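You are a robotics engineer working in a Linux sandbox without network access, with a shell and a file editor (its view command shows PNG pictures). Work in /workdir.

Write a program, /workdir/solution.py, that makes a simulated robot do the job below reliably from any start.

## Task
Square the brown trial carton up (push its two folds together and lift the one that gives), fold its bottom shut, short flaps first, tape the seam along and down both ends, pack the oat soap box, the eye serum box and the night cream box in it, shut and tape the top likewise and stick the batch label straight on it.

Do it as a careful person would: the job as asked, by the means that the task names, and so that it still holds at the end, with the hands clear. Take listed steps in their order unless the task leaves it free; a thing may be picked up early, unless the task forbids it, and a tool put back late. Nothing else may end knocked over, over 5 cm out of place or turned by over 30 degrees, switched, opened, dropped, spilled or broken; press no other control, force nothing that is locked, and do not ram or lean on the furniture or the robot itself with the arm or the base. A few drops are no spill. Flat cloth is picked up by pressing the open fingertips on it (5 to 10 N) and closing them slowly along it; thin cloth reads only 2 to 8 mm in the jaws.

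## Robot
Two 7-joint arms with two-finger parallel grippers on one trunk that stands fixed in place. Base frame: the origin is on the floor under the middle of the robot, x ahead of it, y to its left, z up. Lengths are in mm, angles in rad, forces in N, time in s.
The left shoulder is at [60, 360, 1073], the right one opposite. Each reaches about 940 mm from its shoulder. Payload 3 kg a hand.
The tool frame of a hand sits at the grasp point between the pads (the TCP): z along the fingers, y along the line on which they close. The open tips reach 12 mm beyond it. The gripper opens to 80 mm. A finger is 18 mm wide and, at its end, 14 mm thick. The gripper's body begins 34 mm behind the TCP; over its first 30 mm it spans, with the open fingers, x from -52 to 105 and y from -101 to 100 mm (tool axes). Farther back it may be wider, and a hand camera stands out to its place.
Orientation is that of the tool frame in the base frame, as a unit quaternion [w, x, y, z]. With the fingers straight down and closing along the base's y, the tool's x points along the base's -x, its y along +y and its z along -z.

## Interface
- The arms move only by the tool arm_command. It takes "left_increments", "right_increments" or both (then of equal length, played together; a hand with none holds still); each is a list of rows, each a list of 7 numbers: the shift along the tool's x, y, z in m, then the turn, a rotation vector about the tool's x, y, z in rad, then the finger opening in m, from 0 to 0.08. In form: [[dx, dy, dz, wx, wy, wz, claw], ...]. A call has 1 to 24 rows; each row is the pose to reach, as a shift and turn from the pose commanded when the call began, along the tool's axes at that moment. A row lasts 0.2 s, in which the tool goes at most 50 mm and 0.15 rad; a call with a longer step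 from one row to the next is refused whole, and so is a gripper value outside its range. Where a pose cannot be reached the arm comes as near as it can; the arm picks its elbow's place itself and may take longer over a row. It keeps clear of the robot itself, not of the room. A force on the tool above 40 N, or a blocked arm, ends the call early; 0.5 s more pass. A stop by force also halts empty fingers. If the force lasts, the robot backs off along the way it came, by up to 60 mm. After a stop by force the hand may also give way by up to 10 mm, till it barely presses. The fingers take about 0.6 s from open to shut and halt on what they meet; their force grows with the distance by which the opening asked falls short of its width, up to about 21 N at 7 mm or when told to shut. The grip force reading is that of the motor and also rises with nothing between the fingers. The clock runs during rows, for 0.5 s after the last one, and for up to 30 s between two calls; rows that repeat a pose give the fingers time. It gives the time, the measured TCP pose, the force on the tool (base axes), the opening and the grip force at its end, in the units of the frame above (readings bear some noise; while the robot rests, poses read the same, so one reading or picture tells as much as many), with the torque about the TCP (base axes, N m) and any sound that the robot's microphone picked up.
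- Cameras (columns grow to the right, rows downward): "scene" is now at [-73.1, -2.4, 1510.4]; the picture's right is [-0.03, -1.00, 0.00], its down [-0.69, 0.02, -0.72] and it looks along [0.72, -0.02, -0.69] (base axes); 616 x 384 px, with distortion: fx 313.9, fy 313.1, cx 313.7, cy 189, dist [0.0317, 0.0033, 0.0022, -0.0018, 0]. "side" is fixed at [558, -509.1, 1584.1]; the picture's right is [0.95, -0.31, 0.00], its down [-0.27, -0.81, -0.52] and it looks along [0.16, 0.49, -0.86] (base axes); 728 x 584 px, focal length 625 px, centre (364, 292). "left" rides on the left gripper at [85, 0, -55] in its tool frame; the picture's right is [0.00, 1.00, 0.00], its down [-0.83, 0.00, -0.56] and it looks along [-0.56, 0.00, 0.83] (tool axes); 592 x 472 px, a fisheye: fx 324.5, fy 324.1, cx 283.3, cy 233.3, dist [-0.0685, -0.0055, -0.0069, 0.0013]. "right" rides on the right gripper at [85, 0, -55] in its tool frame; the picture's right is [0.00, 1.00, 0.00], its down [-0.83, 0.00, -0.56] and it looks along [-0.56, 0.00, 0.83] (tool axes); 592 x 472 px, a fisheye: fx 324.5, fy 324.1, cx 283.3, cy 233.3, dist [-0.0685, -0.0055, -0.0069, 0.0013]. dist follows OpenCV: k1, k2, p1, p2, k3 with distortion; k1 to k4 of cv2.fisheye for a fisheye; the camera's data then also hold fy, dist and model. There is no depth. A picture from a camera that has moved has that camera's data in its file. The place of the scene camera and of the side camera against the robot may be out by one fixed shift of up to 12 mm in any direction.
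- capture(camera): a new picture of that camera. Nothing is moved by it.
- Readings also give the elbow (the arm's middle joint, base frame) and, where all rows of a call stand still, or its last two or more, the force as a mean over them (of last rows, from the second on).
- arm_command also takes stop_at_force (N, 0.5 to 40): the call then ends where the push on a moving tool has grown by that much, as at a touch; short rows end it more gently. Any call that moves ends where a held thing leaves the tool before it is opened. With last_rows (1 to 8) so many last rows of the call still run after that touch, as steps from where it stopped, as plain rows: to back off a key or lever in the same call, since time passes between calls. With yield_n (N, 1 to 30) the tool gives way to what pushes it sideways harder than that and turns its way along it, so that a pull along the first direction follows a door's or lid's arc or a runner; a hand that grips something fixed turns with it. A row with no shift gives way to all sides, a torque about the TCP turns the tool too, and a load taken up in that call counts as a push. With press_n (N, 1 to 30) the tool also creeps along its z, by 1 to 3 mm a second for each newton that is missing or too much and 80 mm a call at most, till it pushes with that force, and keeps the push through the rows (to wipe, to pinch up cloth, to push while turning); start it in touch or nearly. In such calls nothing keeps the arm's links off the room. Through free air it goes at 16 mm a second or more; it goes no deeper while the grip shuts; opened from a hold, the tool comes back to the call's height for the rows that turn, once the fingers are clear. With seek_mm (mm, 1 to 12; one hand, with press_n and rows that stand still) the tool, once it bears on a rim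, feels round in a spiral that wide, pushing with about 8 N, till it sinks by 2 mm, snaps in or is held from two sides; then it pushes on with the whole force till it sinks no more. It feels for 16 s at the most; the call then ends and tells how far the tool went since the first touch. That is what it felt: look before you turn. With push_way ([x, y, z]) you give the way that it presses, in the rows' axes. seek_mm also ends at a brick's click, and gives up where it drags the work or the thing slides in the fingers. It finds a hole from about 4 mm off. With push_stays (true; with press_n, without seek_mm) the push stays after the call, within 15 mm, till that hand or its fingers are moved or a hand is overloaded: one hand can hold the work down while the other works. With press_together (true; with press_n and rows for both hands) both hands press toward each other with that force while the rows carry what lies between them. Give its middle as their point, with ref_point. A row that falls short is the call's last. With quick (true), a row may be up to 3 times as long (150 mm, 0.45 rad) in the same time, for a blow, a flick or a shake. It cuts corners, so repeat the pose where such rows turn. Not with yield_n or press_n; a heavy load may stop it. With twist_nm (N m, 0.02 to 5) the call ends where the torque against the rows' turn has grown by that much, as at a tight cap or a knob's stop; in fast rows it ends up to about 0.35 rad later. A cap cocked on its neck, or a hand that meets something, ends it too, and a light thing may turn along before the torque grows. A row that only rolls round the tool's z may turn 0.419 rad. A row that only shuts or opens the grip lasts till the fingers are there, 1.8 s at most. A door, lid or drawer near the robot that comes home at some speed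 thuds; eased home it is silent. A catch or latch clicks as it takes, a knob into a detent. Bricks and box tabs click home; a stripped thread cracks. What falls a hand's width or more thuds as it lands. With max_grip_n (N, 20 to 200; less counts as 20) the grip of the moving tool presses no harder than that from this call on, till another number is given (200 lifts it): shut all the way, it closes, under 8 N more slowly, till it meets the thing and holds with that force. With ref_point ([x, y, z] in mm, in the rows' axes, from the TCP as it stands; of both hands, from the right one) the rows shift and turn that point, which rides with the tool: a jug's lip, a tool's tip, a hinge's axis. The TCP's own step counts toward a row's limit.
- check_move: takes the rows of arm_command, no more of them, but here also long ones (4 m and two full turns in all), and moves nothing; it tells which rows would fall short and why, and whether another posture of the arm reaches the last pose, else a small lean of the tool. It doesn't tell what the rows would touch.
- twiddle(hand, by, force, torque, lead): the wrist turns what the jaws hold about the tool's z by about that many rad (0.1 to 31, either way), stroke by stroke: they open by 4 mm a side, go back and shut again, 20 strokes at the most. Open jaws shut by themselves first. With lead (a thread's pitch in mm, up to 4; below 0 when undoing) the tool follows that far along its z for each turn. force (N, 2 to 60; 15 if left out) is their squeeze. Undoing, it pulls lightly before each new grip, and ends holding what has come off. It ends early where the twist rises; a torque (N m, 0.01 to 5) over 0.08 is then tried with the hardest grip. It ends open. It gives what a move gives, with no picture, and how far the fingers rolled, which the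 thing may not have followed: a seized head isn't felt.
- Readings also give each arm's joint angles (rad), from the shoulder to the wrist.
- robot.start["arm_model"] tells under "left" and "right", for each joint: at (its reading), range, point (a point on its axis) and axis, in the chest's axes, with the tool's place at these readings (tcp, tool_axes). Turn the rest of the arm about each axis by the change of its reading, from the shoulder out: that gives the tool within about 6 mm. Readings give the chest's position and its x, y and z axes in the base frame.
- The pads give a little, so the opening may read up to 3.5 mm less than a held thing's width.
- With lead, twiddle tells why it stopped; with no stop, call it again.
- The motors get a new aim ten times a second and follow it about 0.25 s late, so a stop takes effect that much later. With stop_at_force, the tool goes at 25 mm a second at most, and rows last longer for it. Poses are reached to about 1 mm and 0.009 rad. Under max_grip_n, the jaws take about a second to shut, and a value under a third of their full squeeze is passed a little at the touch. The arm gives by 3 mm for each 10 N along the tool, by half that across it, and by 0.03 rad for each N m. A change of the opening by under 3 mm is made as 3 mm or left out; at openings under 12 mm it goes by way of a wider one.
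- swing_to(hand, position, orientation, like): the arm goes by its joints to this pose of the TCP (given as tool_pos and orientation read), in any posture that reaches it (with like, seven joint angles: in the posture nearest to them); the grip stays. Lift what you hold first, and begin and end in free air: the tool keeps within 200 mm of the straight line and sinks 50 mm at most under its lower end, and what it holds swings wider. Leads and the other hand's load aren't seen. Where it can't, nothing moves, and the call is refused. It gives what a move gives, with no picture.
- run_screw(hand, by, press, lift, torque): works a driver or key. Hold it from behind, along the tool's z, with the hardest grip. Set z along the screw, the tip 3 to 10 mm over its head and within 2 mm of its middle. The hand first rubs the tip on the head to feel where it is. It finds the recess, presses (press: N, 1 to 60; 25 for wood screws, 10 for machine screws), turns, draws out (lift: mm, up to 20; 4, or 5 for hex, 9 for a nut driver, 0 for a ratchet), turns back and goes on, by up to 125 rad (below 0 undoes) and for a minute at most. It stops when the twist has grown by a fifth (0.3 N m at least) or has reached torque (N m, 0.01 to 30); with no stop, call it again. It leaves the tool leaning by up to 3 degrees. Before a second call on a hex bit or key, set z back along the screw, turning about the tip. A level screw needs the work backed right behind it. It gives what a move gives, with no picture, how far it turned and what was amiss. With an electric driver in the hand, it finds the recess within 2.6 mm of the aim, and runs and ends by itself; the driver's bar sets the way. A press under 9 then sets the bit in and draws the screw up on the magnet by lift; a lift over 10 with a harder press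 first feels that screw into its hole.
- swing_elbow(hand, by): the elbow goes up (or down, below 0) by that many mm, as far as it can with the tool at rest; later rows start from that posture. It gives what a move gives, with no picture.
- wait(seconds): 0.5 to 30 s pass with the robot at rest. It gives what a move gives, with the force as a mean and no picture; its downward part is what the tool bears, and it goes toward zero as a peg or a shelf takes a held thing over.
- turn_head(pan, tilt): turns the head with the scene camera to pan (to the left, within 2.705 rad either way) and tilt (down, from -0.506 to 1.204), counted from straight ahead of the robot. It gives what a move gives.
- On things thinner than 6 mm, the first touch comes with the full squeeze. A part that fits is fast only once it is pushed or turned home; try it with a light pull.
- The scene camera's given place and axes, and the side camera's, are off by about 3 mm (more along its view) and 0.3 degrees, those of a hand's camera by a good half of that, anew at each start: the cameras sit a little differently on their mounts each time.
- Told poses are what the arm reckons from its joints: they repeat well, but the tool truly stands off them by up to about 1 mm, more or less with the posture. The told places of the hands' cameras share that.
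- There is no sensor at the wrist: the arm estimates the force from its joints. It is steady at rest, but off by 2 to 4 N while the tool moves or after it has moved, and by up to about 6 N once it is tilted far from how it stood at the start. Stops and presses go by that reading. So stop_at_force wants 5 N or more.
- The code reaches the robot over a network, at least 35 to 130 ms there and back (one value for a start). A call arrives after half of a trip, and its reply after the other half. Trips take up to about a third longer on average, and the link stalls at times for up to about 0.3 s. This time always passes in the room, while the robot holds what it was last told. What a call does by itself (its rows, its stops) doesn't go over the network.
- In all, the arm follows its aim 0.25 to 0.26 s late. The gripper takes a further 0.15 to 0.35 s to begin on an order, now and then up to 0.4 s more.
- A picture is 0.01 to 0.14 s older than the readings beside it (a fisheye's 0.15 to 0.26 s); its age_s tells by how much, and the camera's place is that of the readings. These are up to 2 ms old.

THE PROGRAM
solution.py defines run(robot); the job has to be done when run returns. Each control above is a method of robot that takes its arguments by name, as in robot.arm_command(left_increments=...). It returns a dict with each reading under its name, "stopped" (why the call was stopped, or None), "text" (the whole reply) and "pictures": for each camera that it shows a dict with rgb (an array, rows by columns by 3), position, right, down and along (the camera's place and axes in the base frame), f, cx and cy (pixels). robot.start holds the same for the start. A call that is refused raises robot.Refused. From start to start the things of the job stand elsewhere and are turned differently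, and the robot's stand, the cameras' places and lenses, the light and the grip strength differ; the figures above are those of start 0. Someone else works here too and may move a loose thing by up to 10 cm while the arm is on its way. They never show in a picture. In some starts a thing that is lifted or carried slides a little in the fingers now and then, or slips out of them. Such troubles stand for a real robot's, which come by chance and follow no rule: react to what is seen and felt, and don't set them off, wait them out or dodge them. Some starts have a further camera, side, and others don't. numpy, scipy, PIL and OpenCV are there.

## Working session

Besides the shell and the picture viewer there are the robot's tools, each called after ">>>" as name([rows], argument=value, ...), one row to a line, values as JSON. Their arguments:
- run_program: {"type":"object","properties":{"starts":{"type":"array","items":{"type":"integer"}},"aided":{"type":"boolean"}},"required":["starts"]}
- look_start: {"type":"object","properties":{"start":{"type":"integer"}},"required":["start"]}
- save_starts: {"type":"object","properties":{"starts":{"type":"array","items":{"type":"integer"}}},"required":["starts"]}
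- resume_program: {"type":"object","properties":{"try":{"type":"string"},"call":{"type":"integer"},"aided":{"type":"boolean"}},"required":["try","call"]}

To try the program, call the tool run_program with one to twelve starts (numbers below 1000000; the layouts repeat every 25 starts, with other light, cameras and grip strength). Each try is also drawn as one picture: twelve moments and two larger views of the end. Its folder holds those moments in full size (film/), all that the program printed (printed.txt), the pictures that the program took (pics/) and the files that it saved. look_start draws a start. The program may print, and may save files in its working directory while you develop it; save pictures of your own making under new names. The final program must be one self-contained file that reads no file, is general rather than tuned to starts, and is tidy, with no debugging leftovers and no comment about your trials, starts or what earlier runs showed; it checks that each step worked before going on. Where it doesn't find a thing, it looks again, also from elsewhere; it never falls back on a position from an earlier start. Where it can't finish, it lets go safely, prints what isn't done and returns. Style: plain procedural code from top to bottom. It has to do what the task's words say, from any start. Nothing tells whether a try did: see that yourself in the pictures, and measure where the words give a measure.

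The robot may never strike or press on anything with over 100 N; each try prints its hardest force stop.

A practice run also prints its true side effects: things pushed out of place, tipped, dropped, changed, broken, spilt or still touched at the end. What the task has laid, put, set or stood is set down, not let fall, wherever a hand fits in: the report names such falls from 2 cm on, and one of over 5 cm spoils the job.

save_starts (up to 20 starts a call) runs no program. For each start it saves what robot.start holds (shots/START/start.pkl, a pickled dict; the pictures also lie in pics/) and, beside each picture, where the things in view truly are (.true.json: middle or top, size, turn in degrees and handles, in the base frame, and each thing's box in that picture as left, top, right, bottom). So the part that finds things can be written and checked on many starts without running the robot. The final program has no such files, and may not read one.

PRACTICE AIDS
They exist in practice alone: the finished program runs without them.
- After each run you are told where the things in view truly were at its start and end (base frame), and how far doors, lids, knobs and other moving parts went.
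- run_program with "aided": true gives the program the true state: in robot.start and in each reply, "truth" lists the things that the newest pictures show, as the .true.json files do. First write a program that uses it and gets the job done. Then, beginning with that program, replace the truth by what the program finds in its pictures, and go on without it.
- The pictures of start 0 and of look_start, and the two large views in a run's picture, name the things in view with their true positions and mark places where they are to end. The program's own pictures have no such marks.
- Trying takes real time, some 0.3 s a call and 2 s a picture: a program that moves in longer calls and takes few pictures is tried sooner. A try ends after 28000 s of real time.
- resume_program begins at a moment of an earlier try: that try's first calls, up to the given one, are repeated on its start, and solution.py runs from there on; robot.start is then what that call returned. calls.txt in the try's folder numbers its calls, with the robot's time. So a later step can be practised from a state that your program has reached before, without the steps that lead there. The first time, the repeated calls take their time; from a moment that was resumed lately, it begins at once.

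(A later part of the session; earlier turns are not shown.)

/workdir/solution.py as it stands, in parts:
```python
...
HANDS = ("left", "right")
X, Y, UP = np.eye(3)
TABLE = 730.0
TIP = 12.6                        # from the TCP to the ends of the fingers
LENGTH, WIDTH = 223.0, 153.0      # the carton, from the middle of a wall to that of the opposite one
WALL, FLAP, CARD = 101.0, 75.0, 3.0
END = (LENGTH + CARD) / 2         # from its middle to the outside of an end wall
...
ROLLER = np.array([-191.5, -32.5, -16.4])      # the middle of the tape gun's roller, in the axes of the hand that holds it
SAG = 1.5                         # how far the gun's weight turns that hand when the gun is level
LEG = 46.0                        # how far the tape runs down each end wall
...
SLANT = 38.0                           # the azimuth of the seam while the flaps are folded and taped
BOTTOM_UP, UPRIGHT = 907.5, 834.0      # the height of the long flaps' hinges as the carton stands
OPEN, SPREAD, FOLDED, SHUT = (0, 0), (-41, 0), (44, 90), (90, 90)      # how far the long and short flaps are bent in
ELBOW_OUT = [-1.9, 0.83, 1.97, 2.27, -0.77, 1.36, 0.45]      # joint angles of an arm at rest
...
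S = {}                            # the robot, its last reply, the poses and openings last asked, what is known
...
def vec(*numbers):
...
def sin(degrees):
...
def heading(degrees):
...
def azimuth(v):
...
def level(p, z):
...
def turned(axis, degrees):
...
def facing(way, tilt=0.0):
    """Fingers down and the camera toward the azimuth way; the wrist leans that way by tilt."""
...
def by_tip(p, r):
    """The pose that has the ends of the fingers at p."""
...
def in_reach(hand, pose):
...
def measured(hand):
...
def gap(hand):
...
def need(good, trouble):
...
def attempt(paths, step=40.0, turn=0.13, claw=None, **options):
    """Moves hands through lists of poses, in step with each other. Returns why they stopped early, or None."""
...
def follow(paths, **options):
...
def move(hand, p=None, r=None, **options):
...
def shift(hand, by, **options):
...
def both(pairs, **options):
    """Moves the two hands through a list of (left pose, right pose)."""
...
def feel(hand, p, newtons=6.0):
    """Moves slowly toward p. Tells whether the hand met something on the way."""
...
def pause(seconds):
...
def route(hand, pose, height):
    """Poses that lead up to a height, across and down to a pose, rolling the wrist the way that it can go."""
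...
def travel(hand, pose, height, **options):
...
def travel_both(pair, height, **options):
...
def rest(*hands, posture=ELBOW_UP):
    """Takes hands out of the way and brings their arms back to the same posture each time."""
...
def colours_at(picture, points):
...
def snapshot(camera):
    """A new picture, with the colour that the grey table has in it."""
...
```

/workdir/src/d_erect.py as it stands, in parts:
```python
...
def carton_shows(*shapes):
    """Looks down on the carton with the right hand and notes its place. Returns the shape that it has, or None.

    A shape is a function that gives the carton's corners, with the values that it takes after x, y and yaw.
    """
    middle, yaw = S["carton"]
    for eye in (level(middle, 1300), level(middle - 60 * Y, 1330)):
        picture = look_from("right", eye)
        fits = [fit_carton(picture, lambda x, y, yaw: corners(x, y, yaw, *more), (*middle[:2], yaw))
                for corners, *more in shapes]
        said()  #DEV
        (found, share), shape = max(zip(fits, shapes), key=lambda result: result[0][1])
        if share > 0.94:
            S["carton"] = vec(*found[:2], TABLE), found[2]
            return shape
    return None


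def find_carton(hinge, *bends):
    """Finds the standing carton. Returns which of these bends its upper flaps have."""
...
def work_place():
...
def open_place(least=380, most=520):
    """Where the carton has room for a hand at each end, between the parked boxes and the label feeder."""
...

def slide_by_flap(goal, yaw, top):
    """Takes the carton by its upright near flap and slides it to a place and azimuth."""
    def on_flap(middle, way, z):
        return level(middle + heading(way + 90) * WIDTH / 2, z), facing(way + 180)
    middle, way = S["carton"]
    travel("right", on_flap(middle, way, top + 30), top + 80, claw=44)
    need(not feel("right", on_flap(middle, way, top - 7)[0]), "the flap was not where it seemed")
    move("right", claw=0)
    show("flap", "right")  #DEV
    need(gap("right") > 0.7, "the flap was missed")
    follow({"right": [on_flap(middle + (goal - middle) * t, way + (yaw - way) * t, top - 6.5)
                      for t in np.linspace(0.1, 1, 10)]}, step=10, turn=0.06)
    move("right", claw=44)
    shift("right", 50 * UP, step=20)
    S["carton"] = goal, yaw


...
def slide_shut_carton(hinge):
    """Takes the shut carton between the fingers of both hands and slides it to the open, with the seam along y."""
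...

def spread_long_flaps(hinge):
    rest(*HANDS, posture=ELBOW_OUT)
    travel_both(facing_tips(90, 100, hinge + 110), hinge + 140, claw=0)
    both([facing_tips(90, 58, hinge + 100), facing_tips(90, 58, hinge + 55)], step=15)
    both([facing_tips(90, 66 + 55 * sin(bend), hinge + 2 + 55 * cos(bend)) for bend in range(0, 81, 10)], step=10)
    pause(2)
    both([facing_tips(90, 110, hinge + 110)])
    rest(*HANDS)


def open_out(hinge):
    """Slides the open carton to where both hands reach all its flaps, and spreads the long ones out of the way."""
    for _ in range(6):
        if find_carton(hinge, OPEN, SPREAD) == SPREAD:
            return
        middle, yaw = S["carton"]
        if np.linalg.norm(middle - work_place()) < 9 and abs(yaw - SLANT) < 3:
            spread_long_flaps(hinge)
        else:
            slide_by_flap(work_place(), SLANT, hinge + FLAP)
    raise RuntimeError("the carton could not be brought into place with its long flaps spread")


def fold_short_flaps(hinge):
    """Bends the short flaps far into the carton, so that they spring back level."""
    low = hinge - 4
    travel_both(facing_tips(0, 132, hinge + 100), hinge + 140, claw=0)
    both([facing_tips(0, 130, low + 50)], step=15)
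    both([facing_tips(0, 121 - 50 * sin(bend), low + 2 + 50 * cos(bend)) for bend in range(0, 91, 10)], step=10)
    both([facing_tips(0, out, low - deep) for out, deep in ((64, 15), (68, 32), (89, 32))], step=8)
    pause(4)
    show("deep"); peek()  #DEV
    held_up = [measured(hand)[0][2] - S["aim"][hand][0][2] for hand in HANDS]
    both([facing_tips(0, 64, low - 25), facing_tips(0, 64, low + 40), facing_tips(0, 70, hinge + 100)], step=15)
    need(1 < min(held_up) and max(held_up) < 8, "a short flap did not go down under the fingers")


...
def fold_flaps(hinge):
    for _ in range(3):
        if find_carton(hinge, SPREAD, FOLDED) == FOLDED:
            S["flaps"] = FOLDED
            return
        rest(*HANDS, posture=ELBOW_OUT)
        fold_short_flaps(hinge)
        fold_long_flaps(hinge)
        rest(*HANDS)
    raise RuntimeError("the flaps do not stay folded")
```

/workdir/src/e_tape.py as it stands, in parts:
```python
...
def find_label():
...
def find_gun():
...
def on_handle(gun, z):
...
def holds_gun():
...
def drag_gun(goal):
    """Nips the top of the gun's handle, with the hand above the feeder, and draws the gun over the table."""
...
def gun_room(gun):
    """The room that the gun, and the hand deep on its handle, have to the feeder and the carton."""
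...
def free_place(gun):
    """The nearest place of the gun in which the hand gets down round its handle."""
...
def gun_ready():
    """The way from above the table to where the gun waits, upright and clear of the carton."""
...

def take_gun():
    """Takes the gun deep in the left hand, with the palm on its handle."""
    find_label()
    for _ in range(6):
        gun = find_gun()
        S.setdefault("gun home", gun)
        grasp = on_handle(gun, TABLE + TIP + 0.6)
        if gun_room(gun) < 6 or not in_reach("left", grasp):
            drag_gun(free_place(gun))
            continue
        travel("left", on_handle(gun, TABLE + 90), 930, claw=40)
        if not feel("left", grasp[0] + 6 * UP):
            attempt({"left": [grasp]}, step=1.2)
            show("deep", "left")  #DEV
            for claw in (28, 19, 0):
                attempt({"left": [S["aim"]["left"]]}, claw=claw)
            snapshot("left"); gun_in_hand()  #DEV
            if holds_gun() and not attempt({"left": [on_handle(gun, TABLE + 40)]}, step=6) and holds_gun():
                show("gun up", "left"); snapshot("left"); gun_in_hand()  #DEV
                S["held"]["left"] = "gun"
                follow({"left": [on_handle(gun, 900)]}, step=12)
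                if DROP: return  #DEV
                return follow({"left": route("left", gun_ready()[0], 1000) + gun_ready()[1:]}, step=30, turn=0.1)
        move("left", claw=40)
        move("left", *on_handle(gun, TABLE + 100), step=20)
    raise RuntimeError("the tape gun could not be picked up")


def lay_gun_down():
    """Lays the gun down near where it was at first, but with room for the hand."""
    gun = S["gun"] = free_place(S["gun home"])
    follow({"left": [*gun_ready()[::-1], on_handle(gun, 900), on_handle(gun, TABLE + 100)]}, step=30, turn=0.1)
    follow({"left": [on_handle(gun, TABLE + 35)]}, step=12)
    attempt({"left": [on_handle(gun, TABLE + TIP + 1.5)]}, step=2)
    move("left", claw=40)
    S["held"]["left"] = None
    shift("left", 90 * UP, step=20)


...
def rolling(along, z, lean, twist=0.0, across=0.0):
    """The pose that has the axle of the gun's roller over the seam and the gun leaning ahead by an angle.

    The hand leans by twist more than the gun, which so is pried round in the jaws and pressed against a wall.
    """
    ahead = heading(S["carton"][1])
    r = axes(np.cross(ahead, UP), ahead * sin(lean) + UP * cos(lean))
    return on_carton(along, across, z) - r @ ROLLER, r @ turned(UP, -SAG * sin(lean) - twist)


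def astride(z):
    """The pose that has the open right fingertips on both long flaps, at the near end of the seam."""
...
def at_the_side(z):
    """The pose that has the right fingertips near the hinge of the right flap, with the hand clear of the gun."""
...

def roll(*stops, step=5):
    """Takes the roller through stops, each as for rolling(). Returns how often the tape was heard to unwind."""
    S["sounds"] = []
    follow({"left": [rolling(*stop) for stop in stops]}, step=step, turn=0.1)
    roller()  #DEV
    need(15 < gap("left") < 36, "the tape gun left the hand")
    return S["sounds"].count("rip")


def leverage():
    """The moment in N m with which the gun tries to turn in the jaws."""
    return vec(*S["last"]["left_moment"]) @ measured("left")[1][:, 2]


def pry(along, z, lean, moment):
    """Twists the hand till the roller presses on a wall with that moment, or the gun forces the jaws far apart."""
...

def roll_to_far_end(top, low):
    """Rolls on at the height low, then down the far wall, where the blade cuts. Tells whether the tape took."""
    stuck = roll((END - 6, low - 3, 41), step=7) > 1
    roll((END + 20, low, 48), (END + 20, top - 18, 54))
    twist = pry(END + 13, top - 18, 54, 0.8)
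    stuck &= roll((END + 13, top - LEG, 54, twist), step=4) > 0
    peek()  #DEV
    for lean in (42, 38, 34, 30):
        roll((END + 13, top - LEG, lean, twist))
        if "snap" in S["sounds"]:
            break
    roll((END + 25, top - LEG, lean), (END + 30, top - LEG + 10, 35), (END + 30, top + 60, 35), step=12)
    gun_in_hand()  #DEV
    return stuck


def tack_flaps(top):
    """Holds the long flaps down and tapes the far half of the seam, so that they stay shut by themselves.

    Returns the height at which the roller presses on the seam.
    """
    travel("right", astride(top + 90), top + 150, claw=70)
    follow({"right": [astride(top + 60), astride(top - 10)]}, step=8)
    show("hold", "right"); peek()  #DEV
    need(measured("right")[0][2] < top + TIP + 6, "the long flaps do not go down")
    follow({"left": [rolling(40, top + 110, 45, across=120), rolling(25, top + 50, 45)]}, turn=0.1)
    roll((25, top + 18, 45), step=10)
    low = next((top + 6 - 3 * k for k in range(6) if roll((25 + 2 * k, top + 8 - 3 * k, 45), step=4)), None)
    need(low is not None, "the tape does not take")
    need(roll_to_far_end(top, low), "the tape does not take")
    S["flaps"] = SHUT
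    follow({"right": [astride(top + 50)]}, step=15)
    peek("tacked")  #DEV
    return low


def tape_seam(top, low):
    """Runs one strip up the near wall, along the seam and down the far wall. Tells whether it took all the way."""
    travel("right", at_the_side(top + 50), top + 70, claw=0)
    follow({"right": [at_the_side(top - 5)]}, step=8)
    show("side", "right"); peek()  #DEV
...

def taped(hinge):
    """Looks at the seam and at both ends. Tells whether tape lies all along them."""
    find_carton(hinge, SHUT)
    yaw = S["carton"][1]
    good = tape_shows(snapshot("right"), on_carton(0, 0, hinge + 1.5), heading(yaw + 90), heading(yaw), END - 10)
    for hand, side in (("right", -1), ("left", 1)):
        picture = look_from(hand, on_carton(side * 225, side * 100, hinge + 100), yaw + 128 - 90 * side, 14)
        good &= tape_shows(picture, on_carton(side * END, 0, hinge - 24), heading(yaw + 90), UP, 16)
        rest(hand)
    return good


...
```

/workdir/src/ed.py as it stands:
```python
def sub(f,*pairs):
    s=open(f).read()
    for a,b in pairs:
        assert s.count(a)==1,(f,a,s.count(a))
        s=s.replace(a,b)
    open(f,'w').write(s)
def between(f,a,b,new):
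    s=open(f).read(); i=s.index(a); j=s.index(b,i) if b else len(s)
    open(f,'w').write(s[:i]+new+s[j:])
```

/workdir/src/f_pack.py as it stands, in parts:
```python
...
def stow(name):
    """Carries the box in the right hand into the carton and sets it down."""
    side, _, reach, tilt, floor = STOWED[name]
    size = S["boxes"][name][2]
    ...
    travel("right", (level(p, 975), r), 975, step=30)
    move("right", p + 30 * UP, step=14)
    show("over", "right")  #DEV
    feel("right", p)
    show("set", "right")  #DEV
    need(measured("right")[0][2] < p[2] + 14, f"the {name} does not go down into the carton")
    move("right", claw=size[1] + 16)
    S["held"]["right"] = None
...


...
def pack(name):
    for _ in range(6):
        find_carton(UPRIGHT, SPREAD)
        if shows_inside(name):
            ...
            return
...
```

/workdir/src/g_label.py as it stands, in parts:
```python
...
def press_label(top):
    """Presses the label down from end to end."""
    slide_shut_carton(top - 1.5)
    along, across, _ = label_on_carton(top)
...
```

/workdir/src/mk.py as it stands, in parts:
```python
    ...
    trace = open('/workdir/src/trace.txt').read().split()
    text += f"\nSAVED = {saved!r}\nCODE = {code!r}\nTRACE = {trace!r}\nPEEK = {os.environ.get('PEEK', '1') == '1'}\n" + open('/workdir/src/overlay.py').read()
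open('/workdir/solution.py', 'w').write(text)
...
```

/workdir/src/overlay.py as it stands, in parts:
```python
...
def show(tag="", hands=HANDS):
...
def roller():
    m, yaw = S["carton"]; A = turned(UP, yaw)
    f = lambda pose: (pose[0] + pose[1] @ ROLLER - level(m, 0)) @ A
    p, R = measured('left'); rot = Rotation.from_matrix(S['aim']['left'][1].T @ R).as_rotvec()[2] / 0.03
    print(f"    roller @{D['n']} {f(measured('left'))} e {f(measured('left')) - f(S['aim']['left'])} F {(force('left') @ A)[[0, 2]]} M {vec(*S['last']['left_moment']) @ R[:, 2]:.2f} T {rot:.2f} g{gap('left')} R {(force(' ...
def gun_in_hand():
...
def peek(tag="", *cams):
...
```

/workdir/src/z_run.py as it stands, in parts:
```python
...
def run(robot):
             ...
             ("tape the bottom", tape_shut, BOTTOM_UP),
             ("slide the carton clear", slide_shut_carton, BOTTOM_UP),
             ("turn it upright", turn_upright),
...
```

```bash
cd /workdir/src; python3 - <<'E'
from ed import *
sub('d_erect.py', ('''        (found, share), shape = max(zip(fits, shapes), key=lambda result: result[0][1])
        if share > 0.94:
            S["carton"] = vec(*found[:2], TABLE), found[2]
            return shape
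''','''        best = np.argmax([share - min(np.linalg.norm(found[:2] - middle[:2]), 30) / 1000 for found, share in fits])
        (x, y, found_yaw), share = fits[best]
        if share > 0.94:
            S["carton"] = vec(x, y, TABLE), found_yaw
            return shapes[best]
'''))
between('d_erect.py', 'def slide_by_flap(', 'def spread_long_flaps', '''def slide_by_flap(goal, yaw, turn, out, top):
    """Takes the carton by an upright flap, out from its middle at an angle to the seam, and slides it."""
    def on_flap(middle, way, z):
        return level(middle + heading(way + turn) * out, z), facing(way + turn + 90)
    middle, way = S["carton"]
    travel("right", on_flap(middle, way, top + 30), top + 80, claw=44)
    need(not feel("right", on_flap(middle, way, top - 7)[0]), "the flap was not where it seemed")
    move("right", claw=0)
    show("flap", "right")  #DEV
    need(gap("right") > 0.7, "the flap was missed")
    follow({"right": [on_flap(middle + (goal - middle) * t, way + (yaw - way) * t, top - 6.5)
                      for t in np.linspace(0.1, 1, 10)]}, step=10, turn=0.06)
    move("right", claw=44)
    shift("right", 50 * UP, step=20)


def facing_tips(turn, out, z, carton=None):
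    """Poses with the two hands' fingertips opposite each other, out from the carton's middle.

    With turn 0 they are on the line of the seam, with turn 90 across it. The wrists lean apart where the hands
    are close, and together where the far one would be out of reach.
    """
    middle, yaw = carton or S["carton"]
    tilt = np.interp(out, (46, 58, 87, 132, 152), (12, 10, 3, -4, -12))
    return [by_tip(level(middle + heading(way) * out, z), facing(way, tilt)) for way in (yaw + turn, yaw + turn + 180)]


def slide_by_ends(goal, yaw, top):
    """Takes the carton by its end walls, between the fingers of both hands, and slides it."""
    middle, way = S["carton"]
    rest(*HANDS, posture=ELBOW_OUT)
    travel_both(facing_tips(0, END + 24, top + 40), top + 100, claw=70)
    both([facing_tips(0, END + 24, top - 26)], step=12)
    both([facing_tips(0, END + 7, top - 26)], step=5)
    show("vice")  #DEV
    both([facing_tips(0, END + 7, top - 26, (middle + (goal - middle) * t, way + (yaw - way) * t))
          for t in np.linspace(0.1, 1, 10)], step=10, turn=0.06)
    both([facing_tips(0, END + 24, z, (goal, yaw)) for z in (top - 26, top + 70)], step=15)
    rest(*HANDS)


def stands_at(goal, yaw):
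    return np.linalg.norm(S["carton"][0] - goal) < 15 and abs(S["carton"][1] - yaw) < 5


def place_carton(hinge, goal, yaw, *bends):
    """Finds the standing carton and slides it to a place and azimuth. Returns which of these bends its flaps have."""
    for _ in range(5):
        bend = find_carton(hinge, *bends)
        if stands_at(goal, yaw):
            return bend
        if bend == OPEN:
            slide_by_flap(goal, yaw, 90, WIDTH / 2, hinge + FLAP)
        elif bend == SPREAD:
            slide_by_flap(goal, yaw, 180, LENGTH / 2, hinge + FLAP - 4)
        else:
            slide_by_ends(goal, yaw, hinge + 1)
        S["carton"] = goal, yaw
    raise RuntimeError("the carton does not slide into place")


def place_for_work(hinge, *bends):
    return place_carton(hinge, work_place(), SLANT, *bends)


def place_in_the_open(hinge):
    place_carton(hinge, open_place(), 90.0, SHUT)


# ---------------------------------------------------------------- the flaps

''')
between('d_erect.py', 'def open_out(', 'def fold_short_flaps', '''def open_out(hinge):
    """Slides the open carton to where both hands reach all its flaps, and spreads the long ones out of the way."""
    for _ in range(3):
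        if place_for_work(hinge, OPEN, SPREAD) == SPREAD:
            return
        spread_long_flaps(hinge)
    raise RuntimeError("the long flaps do not stay spread")


''')
sub('d_erect.py', ('if find_carton(hinge, SPREAD, FOLDED) == FOLDED:', 'if place_for_work(hinge, SPREAD, FOLDED) == FOLDED:'))
sub('g_label.py', ('slide_shut_carton(top - 1.5)', 'place_in_the_open(top - 1.5)'))
s=open('z_run.py').read().replace('slide_shut_carton','place_in_the_open'); open('z_run.py','w').write(s)
sub('f_pack.py', ('find_carton(UPRIGHT, SPREAD)', 'place_for_work(UPRIGHT, SPREAD)'),
('''    move("right", p + 30 * UP, step=14)
    show("over", "right")  #DEV
    feel("right", p)
''','''    if not feel("right", p + 30 * UP, 10):
        feel("right", p)
'''))
between('e_tape.py', 'def take_gun(', 'def lay_gun_down', '''def handle_distance():
    """How far the gun's handle is from the left camera, by the width that it has in the picture."""
    picture, r = snapshot("left"), measured("left")[1]
    ys, xs = np.meshgrid(np.arange(-20, 20, 0.05), np.arange(-3, 0, 0.5))
    rgb = colours_at(picture, picture["position"] + np.dstack([xs, ys, np.full_like(xs, 20)]) @ r.T)[0]
    rgb = cv2.blur(rgb.astype(np.float32), (5, 5))
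    handle = (rgb[..., 2] > 1.25 * rgb[..., 0]) | (rgb.max(2) < 20)
    return 21 / max(0.1, 2 * handle.mean())


def lift_gun(gun):
    """Shuts the hand on the handle, lifts the gun a little and notes how far its front droops. Tells whether it holds."""
    for claw in (28, 19, 0):
        attempt({"left": [S["aim"]["left"]]}, claw=claw)
    lying = handle_distance()
    if not holds_gun() or attempt({"left": [on_handle(gun, TABLE + 40)]}, step=6):
        return False
    pause(1)
    S["droop"] = np.clip(np.degrees((lying - handle_distance()) / 84), 0, 9)
    show(f"gun up, droop {S['droop']:.1f} {lying:.1f}", "left"); gun_in_hand()  #DEV
    return holds_gun()


def take_gun():
    """Takes the gun deep in the left hand, with the palm on its handle."""
    find_label()
    for _ in range(6):
        gun = find_gun()
        S.setdefault("gun home", gun)
        grasp = on_handle(gun, TABLE + TIP + 0.6)
        if gun_room(gun) < 6 or not in_reach("left", grasp):
            drag_gun(free_place(gun))
            continue
        travel("left", on_handle(gun, TABLE + 90), 930, claw=40)
        if not feel("left", grasp[0] + 6 * UP):
            attempt({"left": [grasp]}, step=1.2)
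            show("deep", "left")  #DEV
            if lift_gun(gun):
                S["held"]["left"] = "gun"
                follow({"left": [on_handle(gun, 900)]}, step=12)
                if DROP: return  #DEV
                return follow({"left": route("left", gun_ready()[0], 1000) + gun_ready()[1:]}, step=30, turn=0.1)
        move("left", claw=40)
        move("left", *on_handle(gun, TABLE + 100), step=20)
    raise RuntimeError("the tape gun could not be picked up")


''')
sub('e_tape.py', ('r @ turned(UP, -SAG * sin(lean) - twist)\n', 'r @ turned(UP, -SAG * sin(lean) - twist) @ turned(Y, -S["droop"])\n'))
between('e_tape.py', 'def roll(', 'def leverage', '''def roll(*stops, step=5):
    """Takes the roller through stops, each as for rolling(), as near as the arm reaches."""
    why = attempt({"left": [rolling(*stop) for stop in stops]}, step=step, turn=0.1)
    roller()  #DEV
    need(why in (None, "out of reach"), f"the tape gun was stopped ({why})")
    need(15 < gap("left") < 36, "the tape gun left the hand")


def roller_held_up():
    """By how much the roller is kept from the height asked, which tells how hard it presses."""
    is_at, asked = [p + r @ ROLLER for p, r in (measured("left"), S["aim"]["left"])]
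    return is_at[2] - asked[2]


''')
between('e_tape.py', 'def roll_to_far_end(', 'def taped', '''def roll_to_far_end(top, low):
    """Rolls on at the height low, then down the far wall, and raises the handle there till the blade cuts."""
    roll((END - 6, low - 3, 41), step=7)
    roll((END + 20, low, 48), (END + 20, top - 18, 54))
    twist = pry(END + 13, top - 18, 54, 0.8)
    roll((END + 13, top - LEG, 54, twist), step=4)
    peek()  #DEV
    for lean in range(42, 21, -4):
        roll((END + 13, top - LEG, lean, twist))
        if "snap" in S["sounds"][-2:]:
            break
    roll((END + 25, top - LEG, lean), (END + 30, top - LEG + 10, 35), (END + 30, top + 60, 35), step=12)
    gun_in_hand()  #DEV


def tack_flaps(top):
    """Holds the long flaps down and tapes the far half of the seam, so that they stay shut by themselves.

    Returns the height at which the roller presses on the seam.
    """
    travel("right", astride(top + 90), top + 150, claw=70)
    follow({"right": [astride(top + 60), astride(top - 10)]}, step=8)
    show("hold", "right"); peek()  #DEV
    need(measured("right")[0][2] < top + TIP + 6, "the long flaps do not go down")
    follow({"left": [rolling(40, top + 110, 45, across=120), rolling(25, top + 50, 45)]}, turn=0.1)
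    roll((25, top + 18, 45), step=10)
    S["sounds"] = []
    for z in np.arange(top + 12, top - 9, -4):
        roll((25, z, 45), step=4)
        if roller_held_up() > 2.5:
            break
    low = z + roller_held_up() - 6
    roll((27, low, 45), step=4)
    roll_to_far_end(top, low)
    need(S["sounds"].count("rip") > 2, "the tape does not take")
    S["flaps"] = SHUT
    follow({"right": [astride(top + 50)]}, step=15)
    peek("tacked")  #DEV
    return low


def tape_seam(top, low):
    """Runs one strip up the near wall, along the seam and down the far wall."""
    travel("right", at_the_side(top + 50), top + 70, claw=0)
    follow({"right": [at_the_side(top - 5)]}, step=8)
    show("side", "right"); peek()  #DEV
    S["sounds"] = []
    roll((0, top + 60, 10), (-END - 28, top + 50, 10), step=40)
    roll((-END - 24, top - LEG, 15), step=15)
    twist = pry(-END - 13, top - LEG, 15, -1.15)
    roll((-END - 13, top - 3, 15, twist), step=4)
    roll((-END - 12, top - 3, 15), (-END - 12, top + 15, 18), (-END + 6, top + 17, 41))
    roll((-END + 10, low + 2, 41), (0, low, 41))
    peek()  #DEV
    roll_to_far_end(top, low)
    follow({"right": [at_the_side(top + 50)]}, step=15)


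''')
sub('e_tape.py', ('''    take_gun()
    find_carton(hinge, S["flaps"])
    low = tack_flaps(top)
    need(tape_seam(top, low), "the tape does not take all the way")
''','''    place_for_work(hinge, S["flaps"])
    take_gun()
    find_carton(hinge, S["flaps"])
    need(stands_at(work_place(), SLANT), "the carton has left its place")
    tape_seam(top, tack_flaps(top))
'''), ('''if "snap" in S["sounds"][-2:]:''','''if "snap" in S["sounds"]:'''))
sub('overlay.py', ("pose[1] @ ROLLER - level", "pose[1] @ turned(Y, S.get('droop', 0)) @ ROLLER - level"), ("{' '.join(S['sounds'])}", "{''.join(s[0] for s in S['sounds'])}"))
E
cat > /workdir/src/lint.py <<'E'
import ast,sys,builtins
src=open('/workdir/solution.py').read(); tree=ast.parse(src)
top={n.name for n in tree.body if isinstance(n,ast.FunctionDef)}
for n in tree.body:
    if isinstance(n,ast.Assign):
        for t in n.targets: top|={x.id for x in ast.walk(t) if isinstance(x,ast.Name)}
    if isinstance(n,(ast.Import,ast.ImportFrom)): top|={(a.asname or a.name) for a in n.names}
used=set()
for f in tree.body:
    loc={x.id for x in ast.walk(f) if isinstance(x,ast.Name) and isinstance(x.ctx,ast.Store)}|{x.arg for x in ast.walk(f) if isinstance(x,ast.arg)}|{x.name for x in ast.walk(f) if isinstance(x,(ast.FunctionDef,ast.ExceptHandler))}
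    for x in ast.walk(f):
        if isinstance(x,ast.Name) and isinstance(x.ctx,ast.Load):
            used.add(x.id)
            if x.id not in loc and x.id not in top and not hasattr(builtins,x.id): print('undefined',x.id,x.lineno)
print('unused',top-used-{'run'}); print('long',[i+1 for i,l in enumerate(src.split('\n')) if len(l)>120]); print(len(src.split('\n')),'lines')
E
./mk.py final; python3 lint.py; sed -i 's/slide_by_flap/slide_by_flap slide_by_ends/' trace.txt; ./mk.py dev
```

```text
unused set()
long [22, 547, 592, 1203, 1481, 1499]
1625 lines
```

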